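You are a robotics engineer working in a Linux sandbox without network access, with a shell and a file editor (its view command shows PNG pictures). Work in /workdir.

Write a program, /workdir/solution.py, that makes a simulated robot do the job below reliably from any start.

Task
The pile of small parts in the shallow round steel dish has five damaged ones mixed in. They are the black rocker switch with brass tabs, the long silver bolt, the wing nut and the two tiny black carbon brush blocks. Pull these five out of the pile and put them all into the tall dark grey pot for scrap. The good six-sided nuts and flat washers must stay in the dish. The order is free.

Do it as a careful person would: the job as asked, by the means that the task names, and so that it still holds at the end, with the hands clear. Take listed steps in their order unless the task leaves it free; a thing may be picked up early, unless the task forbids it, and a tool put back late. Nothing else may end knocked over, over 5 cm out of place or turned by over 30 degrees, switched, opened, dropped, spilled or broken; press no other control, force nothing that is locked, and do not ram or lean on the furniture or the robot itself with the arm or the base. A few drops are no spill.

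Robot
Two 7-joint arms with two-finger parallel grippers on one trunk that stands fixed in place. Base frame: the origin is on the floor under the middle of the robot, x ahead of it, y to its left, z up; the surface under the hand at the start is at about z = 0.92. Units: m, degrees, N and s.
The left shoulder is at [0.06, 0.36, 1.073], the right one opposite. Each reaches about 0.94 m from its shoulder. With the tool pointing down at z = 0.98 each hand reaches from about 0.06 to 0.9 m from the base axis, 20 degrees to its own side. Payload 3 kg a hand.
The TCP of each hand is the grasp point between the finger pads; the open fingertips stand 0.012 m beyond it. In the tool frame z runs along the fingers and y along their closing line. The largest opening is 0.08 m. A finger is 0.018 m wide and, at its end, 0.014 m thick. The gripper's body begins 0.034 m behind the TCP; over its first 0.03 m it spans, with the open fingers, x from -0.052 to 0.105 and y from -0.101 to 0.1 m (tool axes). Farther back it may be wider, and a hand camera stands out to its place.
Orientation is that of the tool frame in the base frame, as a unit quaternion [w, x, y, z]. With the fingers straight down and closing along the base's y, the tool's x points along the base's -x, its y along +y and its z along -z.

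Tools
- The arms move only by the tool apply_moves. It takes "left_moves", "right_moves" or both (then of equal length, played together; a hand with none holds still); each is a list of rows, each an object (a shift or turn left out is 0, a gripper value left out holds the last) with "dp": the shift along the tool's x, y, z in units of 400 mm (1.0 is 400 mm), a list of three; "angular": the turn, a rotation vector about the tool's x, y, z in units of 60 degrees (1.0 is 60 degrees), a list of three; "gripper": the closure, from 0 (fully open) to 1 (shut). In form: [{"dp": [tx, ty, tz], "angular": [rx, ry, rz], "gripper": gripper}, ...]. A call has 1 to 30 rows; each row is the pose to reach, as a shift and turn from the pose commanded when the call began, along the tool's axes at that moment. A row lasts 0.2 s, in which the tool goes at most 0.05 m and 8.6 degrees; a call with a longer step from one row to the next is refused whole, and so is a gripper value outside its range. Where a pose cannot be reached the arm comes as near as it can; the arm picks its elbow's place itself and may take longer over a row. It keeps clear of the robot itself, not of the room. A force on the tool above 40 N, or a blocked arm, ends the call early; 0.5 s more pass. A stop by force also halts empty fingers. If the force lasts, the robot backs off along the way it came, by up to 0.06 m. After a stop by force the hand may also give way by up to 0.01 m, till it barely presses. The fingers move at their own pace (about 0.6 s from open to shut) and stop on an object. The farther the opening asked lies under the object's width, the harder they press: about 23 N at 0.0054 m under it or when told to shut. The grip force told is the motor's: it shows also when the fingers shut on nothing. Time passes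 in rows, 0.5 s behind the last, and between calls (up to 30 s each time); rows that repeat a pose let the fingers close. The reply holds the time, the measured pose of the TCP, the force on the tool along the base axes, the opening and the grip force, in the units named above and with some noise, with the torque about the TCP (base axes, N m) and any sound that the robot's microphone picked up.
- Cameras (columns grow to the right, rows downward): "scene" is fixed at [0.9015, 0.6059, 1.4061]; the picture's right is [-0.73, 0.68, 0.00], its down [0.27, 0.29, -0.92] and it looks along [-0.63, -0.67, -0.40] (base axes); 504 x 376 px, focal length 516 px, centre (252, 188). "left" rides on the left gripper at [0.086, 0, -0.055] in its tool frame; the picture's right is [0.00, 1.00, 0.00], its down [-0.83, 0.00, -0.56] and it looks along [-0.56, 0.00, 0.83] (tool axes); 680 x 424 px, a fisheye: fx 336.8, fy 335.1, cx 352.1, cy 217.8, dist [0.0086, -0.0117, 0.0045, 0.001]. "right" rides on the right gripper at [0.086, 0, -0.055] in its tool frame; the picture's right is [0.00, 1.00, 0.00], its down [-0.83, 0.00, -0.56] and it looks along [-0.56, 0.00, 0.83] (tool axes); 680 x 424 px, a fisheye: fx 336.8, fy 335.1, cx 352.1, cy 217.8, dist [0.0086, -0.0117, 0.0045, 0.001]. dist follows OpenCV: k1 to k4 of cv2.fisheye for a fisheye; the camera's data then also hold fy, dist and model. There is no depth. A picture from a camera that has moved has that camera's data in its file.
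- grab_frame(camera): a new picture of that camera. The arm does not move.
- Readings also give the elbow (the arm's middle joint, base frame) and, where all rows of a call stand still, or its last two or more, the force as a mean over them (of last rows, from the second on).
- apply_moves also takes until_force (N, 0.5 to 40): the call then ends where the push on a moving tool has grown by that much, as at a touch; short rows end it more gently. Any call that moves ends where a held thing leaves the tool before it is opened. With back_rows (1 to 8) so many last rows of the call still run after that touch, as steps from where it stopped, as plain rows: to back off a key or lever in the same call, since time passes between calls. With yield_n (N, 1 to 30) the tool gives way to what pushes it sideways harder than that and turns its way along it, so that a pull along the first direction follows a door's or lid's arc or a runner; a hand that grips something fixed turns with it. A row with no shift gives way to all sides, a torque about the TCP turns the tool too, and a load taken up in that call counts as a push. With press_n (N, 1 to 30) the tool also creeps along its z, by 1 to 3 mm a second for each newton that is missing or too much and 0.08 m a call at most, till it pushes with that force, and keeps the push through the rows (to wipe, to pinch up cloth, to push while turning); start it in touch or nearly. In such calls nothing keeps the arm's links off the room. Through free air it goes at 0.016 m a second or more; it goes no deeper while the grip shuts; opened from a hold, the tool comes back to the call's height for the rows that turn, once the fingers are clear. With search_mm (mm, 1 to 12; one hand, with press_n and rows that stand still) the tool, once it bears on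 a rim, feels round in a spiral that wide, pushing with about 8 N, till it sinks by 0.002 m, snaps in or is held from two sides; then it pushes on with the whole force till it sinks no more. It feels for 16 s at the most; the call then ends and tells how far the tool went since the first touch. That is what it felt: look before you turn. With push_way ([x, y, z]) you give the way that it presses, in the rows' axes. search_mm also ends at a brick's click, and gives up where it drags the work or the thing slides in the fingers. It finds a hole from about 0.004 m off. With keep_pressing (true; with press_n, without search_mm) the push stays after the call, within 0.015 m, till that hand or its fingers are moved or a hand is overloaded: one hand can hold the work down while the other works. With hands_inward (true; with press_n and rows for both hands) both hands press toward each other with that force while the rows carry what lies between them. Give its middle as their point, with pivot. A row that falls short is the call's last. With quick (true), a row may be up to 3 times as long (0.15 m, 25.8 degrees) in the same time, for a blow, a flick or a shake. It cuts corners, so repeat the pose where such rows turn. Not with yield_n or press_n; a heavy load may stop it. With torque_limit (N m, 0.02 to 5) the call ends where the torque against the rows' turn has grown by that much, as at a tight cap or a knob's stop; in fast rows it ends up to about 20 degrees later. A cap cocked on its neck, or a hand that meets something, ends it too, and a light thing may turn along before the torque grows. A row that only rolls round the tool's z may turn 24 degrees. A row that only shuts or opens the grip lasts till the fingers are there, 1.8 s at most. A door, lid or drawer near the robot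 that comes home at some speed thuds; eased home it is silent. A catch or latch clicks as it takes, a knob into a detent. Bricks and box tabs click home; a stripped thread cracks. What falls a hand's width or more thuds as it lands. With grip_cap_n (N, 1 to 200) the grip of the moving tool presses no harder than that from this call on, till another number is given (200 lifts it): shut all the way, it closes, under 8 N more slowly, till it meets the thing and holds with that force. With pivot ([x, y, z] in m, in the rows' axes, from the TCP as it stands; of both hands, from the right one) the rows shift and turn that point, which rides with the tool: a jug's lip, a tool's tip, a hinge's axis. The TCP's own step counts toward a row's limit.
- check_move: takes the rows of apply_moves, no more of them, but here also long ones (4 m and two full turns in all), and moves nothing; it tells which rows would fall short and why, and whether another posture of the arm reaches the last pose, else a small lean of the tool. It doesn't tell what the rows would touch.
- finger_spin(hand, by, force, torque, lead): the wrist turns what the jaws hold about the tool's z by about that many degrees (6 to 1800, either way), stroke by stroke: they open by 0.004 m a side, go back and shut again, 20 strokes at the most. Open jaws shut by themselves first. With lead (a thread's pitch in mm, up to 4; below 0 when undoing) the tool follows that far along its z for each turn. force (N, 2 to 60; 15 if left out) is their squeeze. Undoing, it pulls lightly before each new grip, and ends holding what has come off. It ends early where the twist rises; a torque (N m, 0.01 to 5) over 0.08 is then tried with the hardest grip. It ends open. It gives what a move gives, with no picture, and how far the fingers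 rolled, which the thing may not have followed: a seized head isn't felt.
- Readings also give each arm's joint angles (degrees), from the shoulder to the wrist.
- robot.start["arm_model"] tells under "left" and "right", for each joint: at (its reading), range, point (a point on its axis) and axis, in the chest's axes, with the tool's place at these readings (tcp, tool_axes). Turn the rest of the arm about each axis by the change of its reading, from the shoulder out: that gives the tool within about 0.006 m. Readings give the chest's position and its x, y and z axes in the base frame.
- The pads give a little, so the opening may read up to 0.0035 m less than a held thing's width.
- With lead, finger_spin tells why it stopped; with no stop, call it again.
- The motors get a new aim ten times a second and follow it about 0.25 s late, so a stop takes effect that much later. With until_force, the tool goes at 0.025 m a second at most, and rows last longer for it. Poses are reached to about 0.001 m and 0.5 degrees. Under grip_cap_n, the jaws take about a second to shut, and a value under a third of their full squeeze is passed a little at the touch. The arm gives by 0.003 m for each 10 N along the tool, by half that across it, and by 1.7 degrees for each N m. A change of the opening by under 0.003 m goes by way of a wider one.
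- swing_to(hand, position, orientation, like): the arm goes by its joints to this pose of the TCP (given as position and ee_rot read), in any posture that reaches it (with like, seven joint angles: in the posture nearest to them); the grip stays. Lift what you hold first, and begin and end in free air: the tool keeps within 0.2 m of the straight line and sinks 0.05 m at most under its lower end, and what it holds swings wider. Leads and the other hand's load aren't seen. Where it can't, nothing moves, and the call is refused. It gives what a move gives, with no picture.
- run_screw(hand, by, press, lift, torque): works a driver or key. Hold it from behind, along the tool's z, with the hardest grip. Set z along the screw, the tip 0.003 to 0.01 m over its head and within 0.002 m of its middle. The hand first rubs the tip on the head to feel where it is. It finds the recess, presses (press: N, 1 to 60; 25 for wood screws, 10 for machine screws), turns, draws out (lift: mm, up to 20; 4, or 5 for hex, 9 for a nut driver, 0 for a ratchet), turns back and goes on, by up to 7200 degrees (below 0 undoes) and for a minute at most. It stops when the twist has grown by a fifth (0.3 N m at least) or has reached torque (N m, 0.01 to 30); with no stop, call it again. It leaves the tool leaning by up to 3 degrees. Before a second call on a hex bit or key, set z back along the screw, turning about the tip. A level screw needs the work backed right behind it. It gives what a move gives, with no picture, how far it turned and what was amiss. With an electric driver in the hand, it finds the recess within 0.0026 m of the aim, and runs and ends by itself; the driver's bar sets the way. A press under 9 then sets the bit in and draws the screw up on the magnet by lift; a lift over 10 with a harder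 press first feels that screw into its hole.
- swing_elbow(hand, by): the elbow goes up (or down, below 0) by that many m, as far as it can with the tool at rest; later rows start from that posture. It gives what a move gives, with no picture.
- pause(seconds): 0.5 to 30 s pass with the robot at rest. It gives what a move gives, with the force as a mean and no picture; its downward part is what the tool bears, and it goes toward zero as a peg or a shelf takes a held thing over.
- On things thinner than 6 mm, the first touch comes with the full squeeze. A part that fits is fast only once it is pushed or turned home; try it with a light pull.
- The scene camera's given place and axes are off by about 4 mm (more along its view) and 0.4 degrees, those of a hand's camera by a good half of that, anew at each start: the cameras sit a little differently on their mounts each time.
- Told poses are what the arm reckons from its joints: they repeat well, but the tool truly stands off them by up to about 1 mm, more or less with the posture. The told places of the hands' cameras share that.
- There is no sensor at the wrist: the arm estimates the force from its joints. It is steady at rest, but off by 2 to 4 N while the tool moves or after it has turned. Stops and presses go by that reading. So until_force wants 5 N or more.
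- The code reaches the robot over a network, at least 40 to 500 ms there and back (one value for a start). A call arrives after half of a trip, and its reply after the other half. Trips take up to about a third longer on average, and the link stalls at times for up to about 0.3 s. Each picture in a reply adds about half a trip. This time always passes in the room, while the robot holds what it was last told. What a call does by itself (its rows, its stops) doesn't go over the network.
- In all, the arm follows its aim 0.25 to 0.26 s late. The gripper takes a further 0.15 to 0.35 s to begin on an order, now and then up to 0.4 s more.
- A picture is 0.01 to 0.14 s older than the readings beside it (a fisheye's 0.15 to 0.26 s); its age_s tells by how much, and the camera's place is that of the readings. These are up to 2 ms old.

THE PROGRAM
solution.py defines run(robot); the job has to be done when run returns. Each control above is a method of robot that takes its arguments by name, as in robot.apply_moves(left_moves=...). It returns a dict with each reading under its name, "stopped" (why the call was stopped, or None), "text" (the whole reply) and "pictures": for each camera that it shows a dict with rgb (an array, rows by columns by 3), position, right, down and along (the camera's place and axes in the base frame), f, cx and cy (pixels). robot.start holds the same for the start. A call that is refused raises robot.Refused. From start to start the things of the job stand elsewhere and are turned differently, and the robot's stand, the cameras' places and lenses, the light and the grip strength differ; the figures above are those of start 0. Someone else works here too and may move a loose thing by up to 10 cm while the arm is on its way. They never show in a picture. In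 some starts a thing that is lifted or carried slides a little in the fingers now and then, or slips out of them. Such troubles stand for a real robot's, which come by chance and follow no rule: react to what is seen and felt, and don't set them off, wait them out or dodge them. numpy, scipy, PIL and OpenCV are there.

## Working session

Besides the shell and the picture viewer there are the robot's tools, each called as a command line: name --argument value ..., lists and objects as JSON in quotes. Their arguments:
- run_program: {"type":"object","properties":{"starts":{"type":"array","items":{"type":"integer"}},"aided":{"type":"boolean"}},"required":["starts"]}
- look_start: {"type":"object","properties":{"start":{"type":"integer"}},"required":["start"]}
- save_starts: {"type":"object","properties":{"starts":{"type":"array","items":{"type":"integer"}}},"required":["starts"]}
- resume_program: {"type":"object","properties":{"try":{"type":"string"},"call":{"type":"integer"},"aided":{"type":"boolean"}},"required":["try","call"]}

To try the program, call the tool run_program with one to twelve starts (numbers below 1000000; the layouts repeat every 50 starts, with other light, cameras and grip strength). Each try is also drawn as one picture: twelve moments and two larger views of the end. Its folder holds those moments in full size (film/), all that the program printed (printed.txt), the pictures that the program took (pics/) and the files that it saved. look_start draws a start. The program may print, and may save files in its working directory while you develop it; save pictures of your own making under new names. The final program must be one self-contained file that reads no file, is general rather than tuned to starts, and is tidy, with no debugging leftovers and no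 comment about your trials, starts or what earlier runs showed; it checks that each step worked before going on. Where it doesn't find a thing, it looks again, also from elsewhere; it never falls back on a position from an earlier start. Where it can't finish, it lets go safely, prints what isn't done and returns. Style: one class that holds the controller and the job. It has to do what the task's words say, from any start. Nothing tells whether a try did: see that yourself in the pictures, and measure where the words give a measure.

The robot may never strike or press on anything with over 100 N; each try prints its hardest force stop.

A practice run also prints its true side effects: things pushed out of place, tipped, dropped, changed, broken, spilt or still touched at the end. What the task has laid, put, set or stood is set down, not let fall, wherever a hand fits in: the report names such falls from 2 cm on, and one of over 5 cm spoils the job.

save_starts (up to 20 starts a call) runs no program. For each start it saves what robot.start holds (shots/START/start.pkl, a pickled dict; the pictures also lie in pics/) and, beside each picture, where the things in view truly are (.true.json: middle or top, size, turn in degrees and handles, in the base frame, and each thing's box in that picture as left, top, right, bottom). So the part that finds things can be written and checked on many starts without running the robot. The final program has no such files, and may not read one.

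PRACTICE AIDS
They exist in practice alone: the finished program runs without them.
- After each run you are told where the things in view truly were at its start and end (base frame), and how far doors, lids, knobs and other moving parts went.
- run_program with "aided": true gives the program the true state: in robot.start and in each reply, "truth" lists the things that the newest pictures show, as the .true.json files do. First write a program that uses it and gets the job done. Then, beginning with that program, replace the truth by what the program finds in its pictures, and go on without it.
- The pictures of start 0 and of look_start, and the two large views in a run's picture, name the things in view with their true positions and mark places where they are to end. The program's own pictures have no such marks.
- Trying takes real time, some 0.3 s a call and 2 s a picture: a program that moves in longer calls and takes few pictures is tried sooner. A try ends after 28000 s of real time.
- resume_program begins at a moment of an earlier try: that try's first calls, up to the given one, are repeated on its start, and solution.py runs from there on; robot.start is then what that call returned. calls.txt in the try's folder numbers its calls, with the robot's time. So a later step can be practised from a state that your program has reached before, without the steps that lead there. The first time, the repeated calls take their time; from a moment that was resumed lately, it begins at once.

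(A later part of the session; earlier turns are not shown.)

run_program --starts '[100,101,102,103,104,105,106,107,108,109,110,111]' --aided false

```text
start 100: the program ran to its end; ended at 451 s after 211 calls; force stops 0; side effects: none; picture: runs/023_start100/film.png
truly, at the start (base frame, m): spare switch middle [0.502, -0.08, 0.941], turned 90.0 degrees; steel quench pot middle [0.576, 0.261, 0.968], turned 11.0 degrees; bolt middle [0.569, -0.048, 0.943], turned 88.0 degrees; worn carbon brush middle [0.486, -0.076, 0.941], turned 91.0 degrees; used carbon brush middle [0.492, -0.017, 0.942], turned 90.0 degrees; wing nut middle [0.472, -0.05, 0.944], turned 90.0 degrees; dusting brush middle [0.66, -0.41, 0.928], turned 98.0 degrees; nut middle [0.538, -0.095, 0.938], turned 90.0 degrees; washer middle [0.532, -0.006, 0.935], turned 90.0 degrees; nut middle [0.519, -0.038, 0.938], turned 90.0 degrees; washer middle [0.55, -0.064, 0.935], turned 90.0 degrees; nut middle [0.519, -0.062, 0.938], turned 90.0 degrees; washer middle [0.55, -0.036, 0.935], turned 90.0 degrees; flat screwdriver middle [0.759, -0.183, 0.93], turned -70.0 degrees; steel parts dish middle [0.52, -0.05, 0.941], turned 90.0 degrees
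truly, at the end (base frame, m): steel quench pot middle [0.577, 0.262, 0.968], turned 10.0 degrees; top right small parts cabinet drawer middle [0.4, -0.644, 1.089], slid to 0.0 (shut 0.0, open 0.125); middle right small parts cabinet drawer middle [0.4, -0.644, 1.018], slid to 0.0 (shut 0.0, open 0.125); top middle small parts cabinet drawer middle [0.4, -0.74, 1.089], slid to 0.0 (shut 0.0, open 0.125); bottom right small parts cabinet drawer middle [0.4, -0.644, 0.948], slid to 0.0 (shut 0.0, open 0.125); middle middle small parts cabinet drawer middle [0.4, -0.74, 1.018], slid to 0.0 (shut 0.0, open 0.125)
truly, parts that move: top right small parts cabinet drawer slides from 0 (shut) to 125 (open) mm: 0 at the start, 0 to 0 on the way, 0 at the end; middle right small parts cabinet drawer slides from 0 (shut) to 125 (open) mm: 0 at the start, 0 to 0 on the way, 0 at the end; top middle small parts cabinet drawer slides from 0 (shut) to 125 (open) mm: 0 at the start, 0 to 0 on the way, 0 at the end; bottom right small parts cabinet drawer slides from 0 (shut) to 125 (open) mm: 0 at the start, 0 to 0 on the way, 0 at the end; middle middle small parts cabinet drawer slides from 0 (shut) to 125 (open) mm: 0 at the start, 0 to 0 on the way, 0 at the end; combination pliers handle turns from 0 (shut) to 32 (open) degrees: 0 at the start, 0 to 0 on the way, 0 at the end; spare switch rocker turns from -10 (shut) to 10 (open) degrees: -10 at the start, -10 to -9.9 on the way, -9.9 at the end; brush box flap turns from 0 (shut) to 130 (open) degrees: -0 at the start, -0 to -0 on the way, -0 at the end
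Done: the five damaged parts are in the pot, the nuts and washers in the dish.

start 101: the program ran to its end; ended at 426 s after 208 calls; force stops 0; side effects: none; picture: runs/023_start101/film.png
truly, at the start (base frame, m): spare switch middle [0.502, -0.08, 0.941], turned 90.0 degrees; steel quench pot middle [0.35, 0.255, 0.968], turned -2.0 degrees; bolt middle [0.569, -0.048, 0.943], turned 88.0 degrees; worn carbon brush middle [0.486, -0.077, 0.941], turned 91.0 degrees; used carbon brush middle [0.492, -0.017, 0.942], turned 90.0 degrees; wing nut middle [0.472, -0.05, 0.944], turned 90.0 degrees; dusting brush middle [0.66, -0.41, 0.928], turned 98.0 degrees; flat screwdriver middle [0.758, -0.183, 0.93], turned -70.0 degrees; steel flat bar middle [0.59, -0.51, 0.924], turned 90.0 degrees; nut middle [0.538, -0.095, 0.938], turned 90.0 degrees; spare switch rocker middle [0.512, -0.081, 0.941], turned to -10.0 degrees (shut -10.0, open 10.0); washer middle [0.532, -0.006, 0.935], turned 90.0 degrees; washer middle [0.55, -0.064, 0.935], turned 90.0 degrees; nut middle [0.519, -0.062, 0.938], turned 90.0 degrees; nut middle [0.519, -0.038, 0.938], turned 90.0 degrees; washer middle [0.55, -0.036, 0.935], turned 90.0 degrees
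truly, at the end (base frame, m): steel quench pot middle [0.35, 0.255, 0.968], turned -2.0 degrees; top right small parts cabinet drawer middle [0.4, -0.644, 1.089], slid to 0.0 (shut 0.0, open 0.125); middle right small parts cabinet drawer middle [0.4, -0.644, 1.018], slid to 0.0 (shut 0.0, open 0.125); top middle small parts cabinet drawer middle [0.4, -0.74, 1.089], slid to 0.0 (shut 0.0, open 0.125); bottom right small parts cabinet drawer middle [0.4, -0.644, 0.948], slid to 0.0 (shut 0.0, open 0.125); middle middle small parts cabinet drawer middle [0.4, -0.74, 1.018], slid to 0.0 (shut 0.0, open 0.125)
truly, parts that move: spare switch rocker turns from -10 (shut) to 10 (open) degrees: -10 at the start, -10 to -10 on the way, -10 at the end; top right small parts cabinet drawer slides from 0 (shut) to 125 (open) mm: 0 at the start, 0 to 0 on the way, 0 at the end; middle right small parts cabinet drawer slides from 0 (shut) to 125 (open) mm: 0 at the start, 0 to 0 on the way, 0 at the end; top middle small parts cabinet drawer slides from 0 (shut) to 125 (open) mm: 0 at the start, 0 to 0 on the way, 0 at the end; bottom right small parts cabinet drawer slides from 0 (shut) to 125 (open) mm: 0 at the start, 0 to 0 on the way, 0 at the end; middle middle small parts cabinet drawer slides from 0 (shut) to 125 (open) mm: 0 at the start, 0 to 0 on the way, 0 at the end; brush box flap turns from 0 (shut) to 130 (open) degrees: -0 at the start, -0 to -0 on the way, -0 at the end
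Done: the five damaged parts are in the pot, the nuts and washers in the dish.

start 102: the program ran to its end; ended at 407 s after 206 calls; force stops 0; side effects: none; picture: runs/023_start102/film.png
truly, at the start (base frame, m): spare switch middle [0.452, -0.08, 0.941], turned 90.0 degrees; steel quench pot middle [0.466, 0.315, 0.968], turned -62.0 degrees; bolt middle [0.519, -0.048, 0.943], turned 88.0 degrees; worn carbon brush middle [0.436, -0.076, 0.941], turned 91.0 degrees; used carbon brush middle [0.442, -0.017, 0.942], turned 90.0 degrees; wing nut middle [0.422, -0.05, 0.944], turned 90.0 degrees; grinder plug middle [0.76, 0.259, 0.933], turned 110.0 degrees; pin spanner middle [0.681, 0.093, 0.924], turned 96.0 degrees; combination pliers handle middle [0.747, 0.366, 0.929], turned to 0.0 degrees (shut 0.0, open 32.0); combination pliers middle [0.732, 0.394, 0.929], turned -2.0 degrees; nut middle [0.488, -0.095, 0.938], turned 90.0 degrees; washer middle [0.482, -0.006, 0.935], turned 90.0 degrees; diagonal pliers middle [0.876, 0.254, 0.929], turned 81.0 degrees; spare switch rocker middle [0.463, -0.08, 0.941], turned to -10.0 degrees (shut -10.0, open 10.0); insulating tape middle [0.75, 0.47, 0.929], turned 90.0 degrees; nut middle [0.469, -0.062, 0.938], turned 90.0 degrees
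truly, at the end (base frame, m): steel quench pot middle [0.466, 0.315, 0.968], turned -63.0 degrees; steel flat bar middle [0.54, -0.51, 0.924], turned 90.0 degrees
truly, parts that move: combination pliers handle turns from 0 (shut) to 32 (open) degrees: 0 at the start, 0 to 0 on the way, 0 at the end; spare switch rocker turns from -10 (shut) to 10 (open) degrees: -10 at the start, -10 to -10 on the way, -10 at the end; top right small parts cabinet drawer slides from 0 (shut) to 125 (open) mm: 0 at the start, 0 to 0 on the way, 0 at the end; middle right small parts cabinet drawer slides from 0 (shut) to 125 (open) mm: 0 at the start, 0 to 0 on the way, 0 at the end; top middle small parts cabinet drawer slides from 0 (shut) to 125 (open) mm: 0 at the start, 0 to 0 on the way, 0 at the end; bottom right small parts cabinet drawer slides from 0 (shut) to 125 (open) mm: 0 at the start, 0 to 0 on the way, 0 at the end; brush box flap turns from 0 (shut) to 130 (open) degrees: -0 at the start, -0 to -0 on the way, -0 at the end
Done: the five damaged parts are in the pot, the nuts and washers in the dish.

start 103: the program ran to its end; ended at 575 s after 271 calls; force stops 0; side effects: none; picture: runs/023_start103/film.png
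truly, at the start (base frame, m): spare switch middle [0.502, -0.13, 0.941], turned 90.0 degrees; steel quench pot middle [0.529, 0.107, 0.968], turned -67.0 degrees; bolt middle [0.569, -0.098, 0.943], turned 88.0 degrees; worn carbon brush middle [0.486, -0.126, 0.941], turned 91.0 degrees; used carbon brush middle [0.492, -0.067, 0.942], turned 90.0 degrees; wing nut middle [0.472, -0.1, 0.944], turned 90.0 degrees; nut middle [0.538, -0.145, 0.938], turned 90.0 degrees; spare switch rocker middle [0.513, -0.13, 0.941], turned to -10.0 degrees (shut -10.0, open 10.0); nut middle [0.519, -0.112, 0.938], turned 90.0 degrees; washer middle [0.55, -0.114, 0.935], turned 90.0 degrees; steel parts dish middle [0.52, -0.1, 0.941], turned 90.0 degrees; nut middle [0.519, -0.088, 0.938], turned 90.0 degrees; washer middle [0.55, -0.086, 0.935], turned 90.0 degrees; washer middle [0.532, -0.056, 0.935], turned 90.0 degrees; dusting brush middle [0.66, -0.46, 0.928], turned 98.0 degrees; flat screwdriver middle [0.759, -0.233, 0.93], turned -70.0 degrees
truly, at the end (base frame, m): steel quench pot middle [0.529, 0.107, 0.968], turned -67.0 degrees
truly, parts that move: spare switch rocker turns from -10 (shut) to 10 (open) degrees: -10 at the start, -10 to -10 on the way, -10 at the end; top right small parts cabinet drawer slides from 0 (shut) to 125 (open) mm: 0 at the start, 0 to 0 on the way, 0 at the end; middle right small parts cabinet drawer slides from 0 (shut) to 125 (open) mm: 0 at the start, 0 to 0 on the way, 0 at the end; bottom right small parts cabinet drawer slides from 0 (shut) to 125 (open) mm: 0 at the start, 0 to 0 on the way, 0 at the end; brush box flap turns from 0 (shut) to 130 (open) degrees: -0 at the start, -0 to -0 on the way, -0 at the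 end
Done: the five damaged parts are in the pot, the nuts and washers in the dish.

start 104: the program ran to its end; ended at 395 s after 211 calls; force stops 0; side effects: none; picture: runs/023_start104/film.png
truly, at the start (base frame, m): spare switch middle [0.452, -0.08, 0.941], turned 90.0 degrees; steel quench pot middle [0.482, 0.103, 0.968], turned -60.0 degrees; bolt middle [0.519, -0.048, 0.943], turned 88.0 degrees; worn carbon brush middle [0.436, -0.077, 0.941], turned 91.0 degrees; used carbon brush middle [0.442, -0.017, 0.942], turned 90.0 degrees; wing nut middle [0.422, -0.05, 0.944], turned 90.0 degrees; nut middle [0.488, -0.095, 0.938], turned 90.0 degrees; spare switch rocker middle [0.462, -0.081, 0.941], turned to -10.0 degrees (shut -10.0, open 10.0); pin spanner middle [0.681, 0.093, 0.924], turned 96.0 degrees; nut middle [0.469, -0.062, 0.938], turned 90.0 degrees; washer middle [0.5, -0.064, 0.935], turned 90.0 degrees; grinder plug middle [0.76, 0.259, 0.933], turned 110.0 degrees; steel parts dish middle [0.47, -0.05, 0.941], turned 90.0 degrees; nut middle [0.469, -0.038, 0.938], turned 90.0 degrees; washer middle [0.5, -0.036, 0.935], turned 90.0 degrees; washer middle [0.482, -0.006, 0.935], turned 90.0 degrees
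truly, at the end (base frame, m): steel quench pot middle [0.482, 0.103, 0.968], turned -60.0 degrees; steel flat bar middle [0.54, -0.51, 0.924], turned 90.0 degrees
truly, parts that move: spare switch rocker turns from -10 (shut) to 10 (open) degrees: -10 at the start, -10 to -10 on the way, -10 at the end; top right small parts cabinet drawer slides from 0 (shut) to 125 (open) mm: 0 at the start, 0 to 0 on the way, 0 at the end; middle right small parts cabinet drawer slides from 0 (shut) to 125 (open) mm: 0 at the start, 0 to 0 on the way, 0 at the end; bottom right small parts cabinet drawer slides from 0 (shut) to 125 (open) mm: 0 at the start, 0 to 0 on the way, 0 at the end; middle middle small parts cabinet drawer slides from 0 (shut) to 125 (open) mm: 0 at the start, 0 to 0 on the way, 0 at the end; brush box flap turns from 0 (shut) to 130 (open) degrees: -0 at the start, -0 to -0 on the way, -0 at the end
Done: the five damaged parts are in the pot, the nuts and washers in the dish.

start 105: the program ran to its end; ended at 636 s after 286 calls; force stops 0; side effects: none; picture: runs/023_start105/film.png
truly, at the start (base frame, m): spare switch middle [0.452, -0.08, 0.941], turned 90.0 degrees; steel quench pot middle [0.613, 0.236, 0.968], turned 104.0 degrees; bolt middle [0.519, -0.048, 0.943], turned 88.0 degrees; worn carbon brush middle [0.436, -0.077, 0.941], turned 91.0 degrees; used carbon brush middle [0.442, -0.017, 0.942], turned 90.0 degrees; wing nut middle [0.422, -0.05, 0.944], turned 90.0 degrees; flat screwdriver middle [0.708, -0.183, 0.93], turned -70.0 degrees; dusting brush middle [0.61, -0.41, 0.928], turned 98.0 degrees; grinder plug middle [0.76, 0.259, 0.933], turned 110.0 degrees; pin spanner middle [0.681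, 0.093, 0.924], turned 96.0 degrees; nut middle [0.488, -0.095, 0.938], turned 90.0 degrees; spare switch rocker middle [0.462, -0.081, 0.941], turned to -10.0 degrees (shut -10.0, open 10.0); combination pliers handle middle [0.747, 0.366, 0.929], turned to 0.0 degrees (shut 0.0, open 32.0); washer middle [0.5, -0.064, 0.935], turned 90.0 degrees; nut middle [0.469, -0.062, 0.938], turned 90.0 degrees; washer middle [0.482, -0.006, 0.935], turned 90.0 degrees
truly, at the end (base frame, m): steel quench pot middle [0.613, 0.236, 0.968], turned 104.0 degrees; steel flat bar middle [0.54, -0.51, 0.924], turned 90.0 degrees
truly, parts that move: spare switch rocker turns from -10 (shut) to 10 (open) degrees: -10 at the start, -10 to -10 on the way, -10 at the end; combination pliers handle turns from 0 (shut) to 32 (open) degrees: 0 at the start, 0 to 0 on the way, 0 at the end; top right small parts cabinet drawer slides from 0 (shut) to 125 (open) mm: 0 at the start, 0 to 0 on the way, 0 at the end; middle right small parts cabinet drawer slides from 0 (shut) to 125 (open) mm: 0 at the start, 0 to 0 on the way, 0 at the end; bottom right small parts cabinet drawer slides from 0 (shut) to 125 (open) mm: 0 at the start, 0 to 0 on the way, 0 at the end; middle middle small parts cabinet drawer slides from 0 (shut) to 125 (open) mm: 0 at the start, 0 to 0 on the way, 0 at the end; diagonal pliers handle turns from 0 (shut) to 32 (open) degrees: 0 at the start, 0 to 0 on the way, 0 at the end; brush box flap turns from 0 (shut) to 130 (open) degrees: -0 at the start, -0 to -0 on the way, -0 at the end
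Done: the five damaged parts are in the pot, the nuts and washers in the dish.

start 106: the program ran to its end; ended at 401 s after 208 calls; force stops 0; side effects: none; picture: runs/023_start106/film.png
truly, at the start (base frame, m): spare switch middle [0.452, -0.13, 0.941], turned 90.0 degrees; steel quench pot middle [0.494, 0.119, 0.968], turned -97.0 degrees; bolt middle [0.519, -0.098, 0.943], turned 88.0 degrees; worn carbon brush middle [0.436, -0.127, 0.941], turned 91.0 degrees; used carbon brush middle [0.442, -0.067, 0.942], turned 90.0 degrees; wing nut middle [0.422, -0.1, 0.944], turned 90.0 degrees; nut middle [0.488, -0.145, 0.938], turned 90.0 degrees; dusting brush middle [0.61, -0.46, 0.928], turned 98.0 degrees; spare switch rocker middle [0.462, -0.131, 0.941], turned to -10.0 degrees (shut -10.0, open 10.0)
truly, at the end (base frame, m): steel quench pot middle [0.494, 0.119, 0.968], turned -97.0 degrees
truly, parts that move: spare switch rocker turns from -10 (shut) to 10 (open) degrees: -10 at the start, -10 to -10 on the way, -10 at the end; top right small parts cabinet drawer slides from 0 (shut) to 125 (open) mm: 0 at the start, 0 to 0 on the way, 0 at the end; middle right small parts cabinet drawer slides from 0 (shut) to 125 (open) mm: 0 at the start, 0 to 0 on the way, 0 at the end; top middle small parts cabinet drawer slides from 0 (shut) to 125 (open) mm: 0 at the start, 0 to 0 on the way, 0 at the end; bottom right small parts cabinet drawer slides from 0 (shut) to 125 (open) mm: 0 at the start, 0 to 0 on the way, 0 at the end; brush box flap turns from 0 (shut) to 130 (open) degrees: -0 at the start, -0 to -0 on the way, -0 at the end
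Done: the five damaged parts are in the pot, the nuts and washers in the dish.

start 107: the program ran to its end; ended at 469 s after 219 calls; force stops 0; side effects: none; picture: runs/023_start107/film.png
truly, at the start (base frame, m): spare switch middle [0.602, -0.23, 0.941], turned 90.0 degrees; steel quench pot middle [0.666, 0.18, 0.968], turned -92.0 degrees; bolt middle [0.669, -0.198, 0.943], turned 88.0 degrees; worn carbon brush middle [0.586, -0.227, 0.941], turned 91.0 degrees; used carbon brush middle [0.592, -0.167, 0.942], turned 90.0 degrees; wing nut middle [0.572, -0.2, 0.944], turned 90.0 degrees; spare switch rocker middle [0.612, -0.231, 0.941], turned to -10.0 degrees (shut -10.0, open 10.0); nut middle [0.638, -0.245, 0.938], turned 90.0 degrees; nut middle [0.619, -0.212, 0.938], turned 90.0 degrees; dusting brush middle [0.76, -0.56, 0.928], turned 98.0 degrees; washer middle [0.65, -0.214, 0.935], turned 90.0 degrees; steel parts dish middle [0.62, -0.2, 0.941], turned 90.0 degrees; nut middle [0.619, -0.188, 0.938], turned 90.0 degrees; steel flat bar middle [0.69, -0.66, 0.924], turned 90.0 degrees; washer middle [0.65, -0.186, 0.935], turned 90.0 degrees; washer middle [0.632, -0.156, 0.935], turned 90.0 degrees
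truly, at the end (base frame, m): spare switch middle [0.69, 0.177, 0.937], turned 82.0 degrees; steel quench pot middle [0.666, 0.18, 0.968], turned -92.0 degrees; bolt middle [0.652, 0.186, 0.935], turned 73.0 degrees; worn carbon brush middle [0.679, 0.175, 0.933], turned 98.0 degrees; used carbon brush middle [0.646, 0.195, 0.927], turned 90.0 degrees; wing nut middle [0.669, 0.194, 0.929], turned 77.0 degrees
truly, parts that move: spare switch rocker turns from -10 (shut) to 10 (open) degrees: -10 at the start, -10 to -10 on the way, -10 at the end; combination pliers handle turns from 0 (shut) to 32 (open) degrees: 0 at the start, 0 to 0 on the way, 0 at the end; diagonal pliers handle turns from 0 (shut) to 32 (open) degrees: 0 at the start, 0 to 0 on the way, 0 at the end; brush box flap turns from 0 (shut) to 130 (open) degrees: -0 at the start, -0 to -0 on the way, -0 at the end
Done: the five damaged parts are in the pot, the nuts and washers in the dish.

start 108: the program ran to its end; ended at 461 s after 209 calls; force stops 0; side effects: none; picture: runs/023_start108/film.png
truly, at the start (base frame, m): spare switch middle [0.502, -0.03, 0.941], turned 90.0 degrees; steel quench pot middle [0.435, 0.418, 0.968], turned 103.0 degrees; bolt middle [0.569, 0.002, 0.943], turned 88.0 degrees; worn carbon brush middle [0.486, -0.027, 0.941], turned 91.0 degrees; used carbon brush middle [0.492, 0.033, 0.942], turned 90.0 degrees; wing nut middle [0.472, 0.0, 0.944], turned 90.0 degrees; nut middle [0.538, -0.045, 0.938], turned 90.0 degrees; nut middle [0.519, -0.012, 0.938], turned 90.0 degrees; washer middle [0.55, -0.014, 0.935], turned 90.0 degrees; steel parts dish middle [0.52, 0.0, 0.941], turned 90.0 degrees; nut middle [0.519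, 0.012, 0.938], turned 90.0 degrees; washer middle [0.55, 0.014, 0.935], turned 90.0 degrees; dusting brush middle [0.66, -0.36, 0.928], turned 98.0 degrees; washer middle [0.532, 0.044, 0.935], turned 90.0 degrees; flat screwdriver middle [0.758, -0.133, 0.93], turned -70.0 degrees; steel flat bar middle [0.59, -0.46, 0.924], turned 90.0 degrees
truly, at the end (base frame, m): spare switch middle [0.436, 0.43, 0.933], turned 71.0 degrees; steel quench pot middle [0.435, 0.418, 0.968], turned 103.0 degrees; bolt middle [0.42, 0.428, 0.93], turned 66.0 degrees
truly, parts that move: top right small parts cabinet drawer slides from 0 (shut) to 125 (open) mm: 0 at the start, 0 to 0 on the way, 0 at the end; middle right small parts cabinet drawer slides from 0 (shut) to 125 (open) mm: 0 at the start, 0 to 0 on the way, 0 at the end; bottom right small parts cabinet drawer slides from 0 (shut) to 125 (open) mm: 0 at the start, 0 to 0 on the way, 0 at the end; combination pliers handle turns from 0 (shut) to 32 (open) degrees: 0 at the start, 0 to 0 on the way, 0 at the end; brush box flap turns from 0 (shut) to 130 (open) degrees: -0 at the start, -0 to -0 on the way, -0 at the end; spare switch rocker turns from -10 (shut) to 10 (open) degrees: -10 at the start, -10 to -10 on the way, -10 at the end
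Done: the five damaged parts are in the pot, the nuts and washers in the dish.

start 109: the program ran to its end; ended at 496 s after 210 calls; force stops 0; side effects: none; picture: runs/023_start109/film.png
truly, at the start (base frame, m): spare switch middle [0.502, -0.08, 0.941], turned 90.0 degrees; steel quench pot middle [0.462, 0.125, 0.968], turned -47.0 degrees; bolt middle [0.569, -0.048, 0.943], turned 88.0 degrees; worn carbon brush middle [0.486, -0.076, 0.941], turned 91.0 degrees; used carbon brush middle [0.492, -0.017, 0.942], turned 90.0 degrees; wing nut middle [0.472, -0.05, 0.944], turned 90.0 degrees; nut middle [0.538, -0.095, 0.938], turned 90.0 degrees; spare switch rocker middle [0.513, -0.08, 0.941], turned to -10.0 degrees (shut -10.0, open 10.0); nut middle [0.519, -0.062, 0.938], turned 90.0 degrees; washer middle [0.55, -0.064, 0.935], turned 90.0 degrees; steel parts dish middle [0.52, -0.05, 0.941], turned 90.0 degrees; nut middle [0.519, -0.038, 0.938], turned 90.0 degrees; washer middle [0.55, -0.036, 0.935], turned 90.0 degrees; dusting brush middle [0.66, -0.41, 0.928], turned 98.0 degrees; washer middle [0.532, -0.006, 0.935], turned 90.0 degrees; flat screwdriver middle [0.759, -0.183, 0.93], turned -70.0 degrees
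truly, at the end (base frame, m): steel quench pot middle [0.462, 0.125, 0.968], turned -47.0 degrees
truly, parts that move: spare switch rocker turns from -10 (shut) to 10 (open) degrees: -10 at the start, -10 to -10 on the way, -10 at the end; top right small parts cabinet drawer slides from 0 (shut) to 125 (open) mm: 0 at the start, 0 to 0 on the way, 0 at the end; middle right small parts cabinet drawer slides from 0 (shut) to 125 (open) mm: 0 at the start, 0 to 0 on the way, 0 at the end; bottom right small parts cabinet drawer slides from 0 (shut) to 125 (open) mm: 0 at the start, 0 to 0 on the way, 0 at the end; middle middle small parts cabinet drawer slides from 0 (shut) to 125 (open) mm: 0 at the start, 0 to 0 on the way, 0 at the end; brush box flap turns from 0 (shut) to 130 (open) degrees: -0 at the start, -0 to -0 on the way, -0 at the end
Done: the five damaged parts are in the pot, the nuts and washers in the dish.

start 110: the program ran to its end; ended at 411 s after 209 calls; force stops 0; side effects: none; picture: runs/023_start110/film.png
truly, at the start (base frame, m): spare switch middle [0.452, -0.03, 0.941], turned 90.0 degrees; steel quench pot middle [0.363, 0.318, 0.968], turned 149.0 degrees; bolt middle [0.519, 0.002, 0.943], turned 88.0 degrees; worn carbon brush middle [0.436, -0.026, 0.941], turned 91.0 degrees; used carbon brush middle [0.442, 0.033, 0.942], turned 90.0 degrees; wing nut middle [0.422, 0.0, 0.944], turned 90.0 degrees; flat screwdriver middle [0.709, -0.133, 0.93], turned -70.0 degrees; grinder plug middle [0.76, 0.309, 0.933], turned 110.0 degrees; dusting brush middle [0.61, -0.36, 0.928], turned 98.0 degrees; pin spanner middle [0.681, 0.143, 0.924], turned 96.0 degrees; combination pliers handle middle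 [0.747, 0.416, 0.929], turned to 0.0 degrees (shut 0.0, open 32.0); tape measure middle [0.865, -0.231, 0.937], turned 93.0 degrees; blue lead middle [0.811, -0.115, 0.921], turned 104.0 degrees; brush box flap middle [0.75, -0.025, 0.936], turned to -0.0 degrees (shut 0.0, open 130.0); combination pliers middle [0.732, 0.444, 0.929], turned -2.0 degrees; nut middle [0.488, -0.045, 0.938], turned 90.0 degrees
truly, at the end (base frame, m): steel quench pot middle [0.363, 0.318, 0.968], turned 149.0 degrees; steel flat bar middle [0.54, -0.46, 0.924], turned 90.0 degrees
truly, parts that move: combination pliers handle turns from 0 (shut) to 32 (open) degrees: 0 at the start, 0 to 0 on the way, 0 at the end; brush box flap turns from 0 (shut) to 130 (open) degrees: -0 at the start, -0 to -0 on the way, -0 at the end; middle right small parts cabinet drawer slides from 0 (shut) to 125 (open) mm: 0 at the start, 0 to 0 on the way, 0 at the end; bottom right small parts cabinet drawer slides from 0 (shut) to 125 (open) mm: 0 at the start, 0 to 0 on the way, 0 at the end; spare switch rocker turns from -10 (shut) to 10 (open) degrees: -10 at the start, -10 to -10 on the way, -10 at the end; bottom middle small parts cabinet drawer slides from 0 (shut) to 125 (open) mm: 0 at the start, 0 to 0 on the way, 0 at the end
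Done: the five damaged parts are in the pot, the nuts and washers in the dish.

start 111: the program ran to its end; ended at 483 s after 230 calls; force stops 0; side effects: none; picture: runs/023_start111/film.png
truly, at the start (base frame, m): spare switch middle [0.452, -0.03, 0.941], turned 90.0 degrees; steel quench pot middle [0.419, 0.149, 0.968], turned 21.0 degrees; bolt middle [0.519, 0.002, 0.943], turned 88.0 degrees; worn carbon brush middle [0.436, -0.027, 0.941], turned 91.0 degrees; used carbon brush middle [0.442, 0.033, 0.942], turned 90.0 degrees; wing nut middle [0.422, 0.0, 0.944], turned 90.0 degrees; dusting brush middle [0.61, -0.36, 0.928], turned 98.0 degrees; flat screwdriver middle [0.708, -0.133, 0.93], turned -70.0 degrees; steel flat bar middle [0.54, -0.46, 0.924], turned 90.0 degrees; washer middle [0.482, 0.044, 0.935], turned 90.0 degrees; tape measure middle [0.865, -0.231, 0.937], turned 93.0 degrees; soldering gun cord middle [0.731, -0.493, 0.932]; nut middle [0.469, 0.012, 0.938], turned 90.0 degrees; washer middle [0.5, 0.014, 0.935], turned 90.0 degrees; pin spanner middle [0.681, 0.143, 0.924], turned 96.0 degrees; blue lead middle [0.81, -0.116, 0.921], turned 104.0 degrees
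truly, at the end (base frame, m): steel quench pot middle [0.419, 0.149, 0.968], turned 21.0 degrees; steel flat bar middle [0.54, -0.46, 0.924], turned 90.0 degrees
truly, parts that move: top right small parts cabinet drawer slides from 0 (shut) to 125 (open) mm: 0 at the start, 0 to 0 on the way, 0 at the end; middle right small parts cabinet drawer slides from 0 (shut) to 125 (open) mm: 0 at the start, 0 to 0 on the way, 0 at the end; bottom right small parts cabinet drawer slides from 0 (shut) to 125 (open) mm: 0 at the start, 0 to 0 on the way, 0 at the end; middle middle small parts cabinet drawer slides from 0 (shut) to 125 (open) mm: 0 at the start, 0 to 0 on the way, 0 at the end; bottom middle small parts cabinet drawer slides from 0 (shut) to 125 (open) mm: 0 at the start, 0 to 0 on the way, 0 at the end; spare switch rocker turns from -10 (shut) to 10 (open) degrees: -10 at the start, -10 to -10 on the way, -10 at the end; brush box flap turns from 0 (shut) to 130 (open) degrees: -0 at the start, -0 to -0 on the way, -0 at the end
Done: the five damaged parts are in the pot, the nuts and washers in the dish.
```

```bash
cd /workdir; ls runs/023_start100 runs/023_start100/film; ls runs/023_start100/pics | tail -30; tail -40 runs/023_start100/calls.txt | cut -c1-200
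```

```text
runs/023_start100:
calls.txt
film
film.png
pics
printed.txt
solution.py

runs/023_start100/film:
00_0s.png
01_24s.png
02_43s.png
03_78s.png
04_97s.png
05_134s.png
06_162s.png
07_216s.png
08_258s.png
09_321s.png
10_382s.png
11_451s.png
202_left.json
202_left.png
205_left.json
205_left.png
207_left.json
207_left.png
209_left.json
209_left.png
211_left.json
211_left.png
213_left.json
213_left.png
218_left.json
218_left.png
227_left.json
227_left.png
233_left.json
233_left.png
235_left.json
235_left.png
237_left.json
237_left.png
239_left.json
239_left.png
242_left.json
242_left.png
244_left.json
244_left.png
246_left.json
246_left.png
172 361.6 s apply_moves
173 361.8 s grab_frame
174 364.5 s apply_moves
175 364.7 s grab_frame
176 367.4 s apply_moves
177 367.7 s grab_frame
178 370.5 s apply_moves
179 370.8 s grab_frame
180 382.3 s apply_moves
181 386.6 s apply_moves
182 389.0 s apply_moves
183 389.2 s grab_frame
184 391.4 s apply_moves
185 394.3 s apply_moves
186 396.1 s apply_moves
187 397.8 s apply_moves
188 399.4 s apply_moves
189 400.3 s apply_moves
190 404.2 s apply_moves
191 404.5 s grab_frame
192 405.6 s apply_moves
193 409.0 s apply_moves
194 410.7 s apply_moves
195 412.9 s apply_moves
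196 414.6 s apply_moves
197 414.9 s grab_frame
198 419.6 s apply_moves
199 419.9 s grab_frame
200 422.5 s apply_moves
201 422.8 s grab_frame
202 425.4 s apply_moves
203 425.7 s grab_frame
204 428.3 s apply_moves
205 428.6 s grab_frame
206 431.2 s apply_moves
207 431.5 s grab_frame
208 434.1 s apply_moves
209 434.4 s grab_frame
210 447.3 s apply_moves
211 451.3 s apply_moves
```

View /workdir/runs/023_start100/film.png

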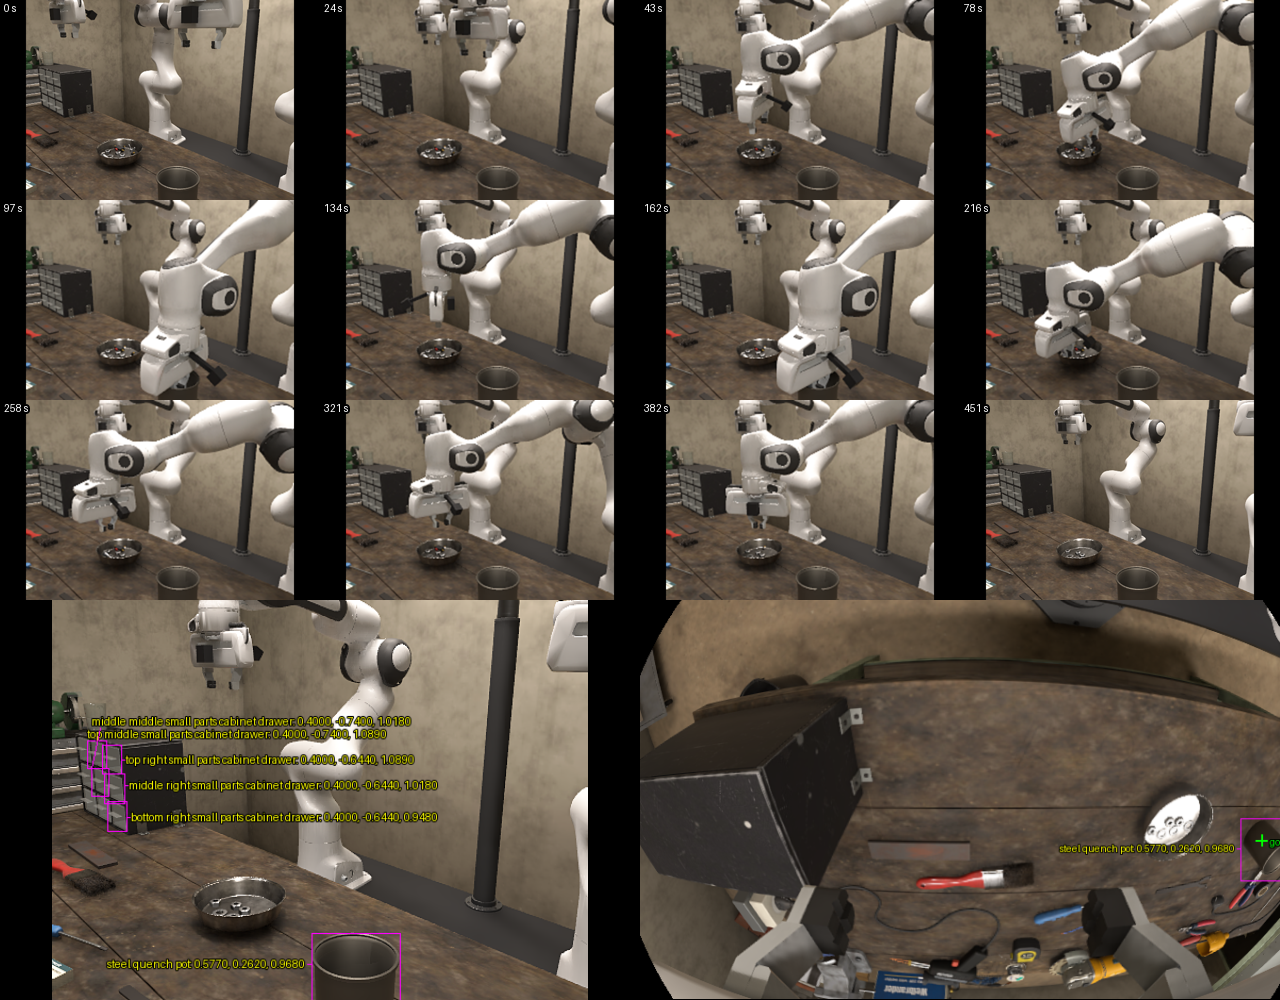

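```bash
cd /workdir; cat > t17.py <<'EOF'
import sys, glob, cv2, numpy as np
runs = sorted(glob.glob('runs/%s_start*' % sys.argv[1]), key=lambda r: int(r.split('start')[1]))
tiles = []
for r in runs:
    pics = sorted(glob.glob(r + '/pics/*.png'), key=lambda p: int(p.split('/')[-1].split('_')[0]))
    pot, dish = cv2.imread(pics[-7]), cv2.imread(pics[-3])
    a = cv2.resize(pot[60:424, 190:520], (330, 364))
    a = (255 * (a / 255) ** 0.7).astype(np.uint8)
    b = dish[30:394, 190:520]
    t = np.hstack([a, b]).copy()
    cv2.putText(t, r.split('start')[1], (5, 22), 0, 0.8, (0, 255, 255), 2)
    tiles.append(t)
while len(tiles) % 3: tiles.append(0 * tiles[0])
cv2.imwrite('v/t17.png', np.vstack([np.hstack(tiles[i:i + 3]) for i in range(0, len(tiles), 3)]))
EOF
python3 t17.py 023
```

```text
(no output)
```

View /workdir/v/t17.png

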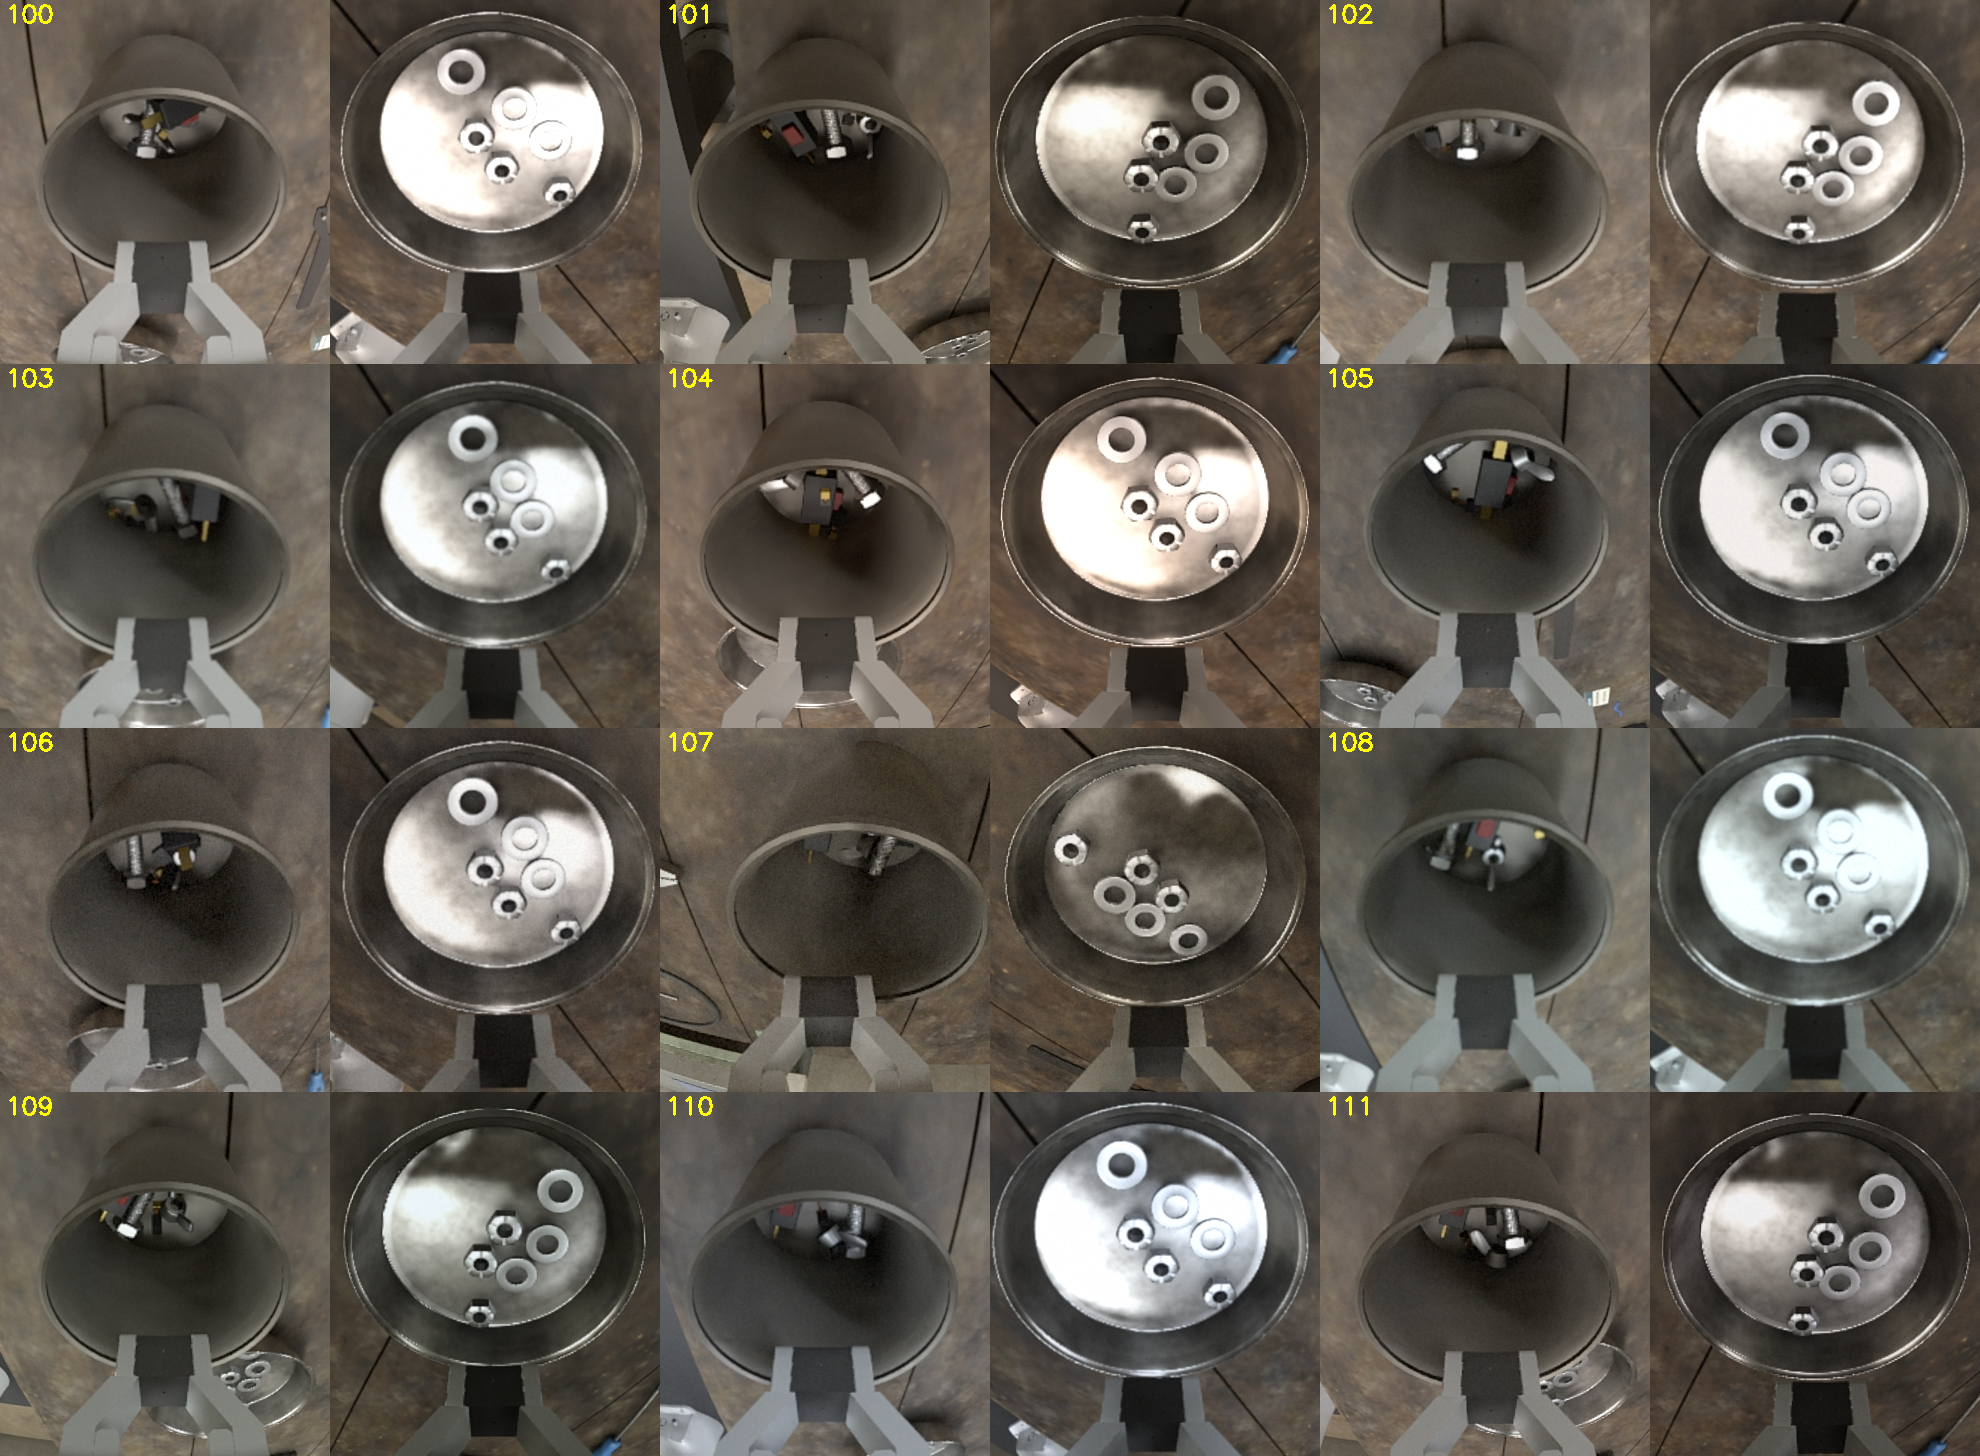

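```bash
cd /workdir; for r in runs/023_*; do echo $r $(grep -c . $r/calls.txt) $(grep -n pause $r/calls.txt | tr '\n' ';'); done; cat runs/023_start103/calls.txt | awk '{printf "%s:%s ", $1, substr($4,1,1)}'; echo; cat runs/023_start111/calls.txt | awk '{printf "%s:%s ", $1, substr($4,1,1)}'; cat runs/023_start103/pics/$(ls runs/023_start103/pics | grep json | sed -n 20p)
```

```text
runs/023_start100 211
runs/023_start101 208
runs/023_start102 206
runs/023_start103 271
runs/023_start104 211
runs/023_start105 286 44:44 89.0 s pause;
runs/023_start106 208
runs/023_start107 219
runs/023_start108 209
runs/023_start109 210
runs/023_start110 209
runs/023_start111 230
1:a 2:a 3:g 4:a 5:g 6:a 7:g 8:a 9:g 10:a 11:g 12:a 13:g 14:a 15:g 16:a 17:g 18:a 19:g 20:a 21:g 22:a 23:g 24:a 25:g 26:a 27:g 28:a 29:g 30:a 31:g 32:a 33:a 34:a 35:a 36:g 37:a 38:a 39:a 40:a 41:a 42:a 43:a 44:g 45:a 46:a 47:a 48:a 49:a 50:g 51:a 52:g 53:a 54:g 55:a 56:g 57:a 58:g 59:a 60:g 61:a 62:g 63:a 64:a 65:a 66:a 67:g 68:a 69:a 70:a 71:a 72:a 73:a 74:a 75:g 76:a 77:a 78:a 79:a 80:a 81:g 82:a 83:g 84:a 85:g 86:a 87:g 88:a 89:g 90:a 91:g 92:a 93:g 94:a 95:a 96:a 97:g 98:a 99:a 100:a 101:a 102:a 103:a 104:a 105:g 106:a 107:g 108:a 109:g 110:a 111:g 112:a 113:g 114:a 115:g 116:a 117:a 118:a 119:g 120:a 121:a 122:a 123:a 124:a 125:a 126:a 127:g 128:a 129:g 130:a 131:g 132:a 133:g 134:a 135:g 136:a 137:g 138:a 139:g 140:a 141:g 142:a 143:g 144:a 145:g 146:a 147:a 148:a 149:g 150:a 151:a 152:a 153:a 154:a 155:a 156:a 157:a 158:g 159:a 160:g 161:a 162:g 163:a 164:g 165:a 166:g 167:a 168:g 169:a 170:g 171:a 172:g 173:a 174:g 175:a 176:g 177:a 178:a 179:a 180:a 181:g 182:a 183:a 184:a 185:a 186:a 187:a 188:a 189:g 190:a 191:a 192:a 193:a 194:a 195:g 196:a 197:g 198:a 199:g 200:a 201:g 202:a 203:g 204:a 205:g 206:a 207:g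 208:a 209:a 210:a 211:a 212:a 213:g 214:a 215:a 216:a 217:a 218:a 219:a 220:a 221:g 222:a 223:a 224:a 225:a 226:a 227:g 228:a 229:g 230:a 231:g 232:a 233:g 234:a 235:g 236:a 237:g 238:a 239:g 240:a 241:a 242:a 243:g 244:a 245:a 246:a 247:a 248:a 249:a 250:a 251:g 252:a 253:a 254:a 255:a 256:a 257:g 258:a 259:g 260:a 261:g 262:a 263:g 264:a 265:g 266:a 267:g 268:a 269:g 270:a 271:a 
1:a 2:a 3:g 4:a 5:g 6:a 7:g 8:a 9:g 10:a 11:g 12:a 13:g 14:a 15:g 16:a 17:g 18:a 19:g 20:a 21:g 22:a 23:g 24:a 25:g 26:a 27:g 28:a 29:g 30:a 31:g 32:a 33:a 34:a 35:a 36:g 37:a 38:a 39:a 40:a 41:a 42:a 43:a 44:g 45:a 46:g 47:a 48:g 49:a 50:g 51:a 52:g 53:a 54:g 55:a 56:a 57:a 58:a 59:a 60:g 61:a 62:a 63:a 64:a 65:a 66:a 67:g 68:a 69:a 70:a 71:a 72:a 73:g 74:a 75:g 76:a 77:g 78:a 79:g 80:a 81:g 82:a 83:g 84:a 85:g 86:a 87:a 88:a 89:g 90:a 91:a 92:a 93:a 94:a 95:a 96:a 97:g 98:a 99:g 100:a 101:g 102:a 103:g 104:a 105:g 106:a 107:g 108:a 109:a 110:a 111:g 112:a 113:a 114:a 115:a 116:a 117:a 118:a 119:g 120:a 121:a 122:a 123:a 124:a 125:g 126:a 127:g 128:a 129:g 130:a 131:g 132:a 133:g 134:a 135:g 136:a 137:g 138:a 139:a 140:a 141:a 142:a 143:g 144:a 145:a 146:a 147:a 148:a 149:a 150:g 151:a 152:a 153:a 154:a 155:a 156:g 157:a 158:g 159:a 160:g 161:a 162:g 163:a 164:g 165:a 166:g 167:a 168:g 169:a 170:a 171:a 172:a 173:g 174:a 175:a 176:a 177:a 178:a 179:a 180:a 181:g 182:a 183:a 184:a 185:a 186:a 187:g 188:a 189:g 190:a 191:g 192:a 193:g 194:a 195:g 196:a 197:g 198:a 199:g 200:a 201:a 202:a 203:g 204:a 205:a 206:a 207:a 208:a 209:a 210:a 211:g 212:a 213:a 214:a 215:a 216:a 217:g 218:a 219:g 220:a 221:g 222:a 223:g 224:a 225:g 226:a 227:g 228:a 229:g 230:a {"position": [0.5214, 0.1917, 1.1089], "right": [0.9942, 0.108, -0.0012], "down": [0.0904, -0.8253, 0.5574], "along": [0.0591, -0.5543, -0.8302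], "f": 336.8, "cx": 352.1, "cy": 217.8, "fy": 335.1, "dist": [0.0086, -0.0117, 0.0045, 0.001], "model": "fisheye", "age_s": 0.215}
```

```bash
cd /workdir; cat > t18.py <<'EOF'
import sys, glob, cv2, numpy as np, json
r = 'runs/' + sys.argv[1]
pics = sorted(glob.glob(r + '/pics/*.png'), key=lambda p: int(p.split('/')[-1].split('_')[0]))
calls = [l.split() for l in open(r + '/calls.txt')]
grabs = [c for c in calls if c[3] == 'grab_frame']
pics = pics[-len(grabs):]
want = [int(a) for a in sys.argv[2:]]
tiles = []
for c, p in zip(grabs, pics):
    if int(c[0]) in want:
        t = cv2.imread(p)[20:400, 160:540].copy()
        cv2.putText(t, c[0] + ' ' + c[1], (5, 22), 0, 0.7, (0, 255, 255), 2)
        tiles.append(t)
while len(tiles) % 5: tiles.append(0 * tiles[0])
cv2.imwrite('v/t18.png', np.vstack([np.hstack(tiles[i:i + 5]) for i in range(0, len(tiles), 5)]))
EOF
python3 t18.py 023_start103 30 36 44 62 67 75 93 97 105 115 119 127 137 140 149 158 166 176 181 189
```

```text
(no output)
```

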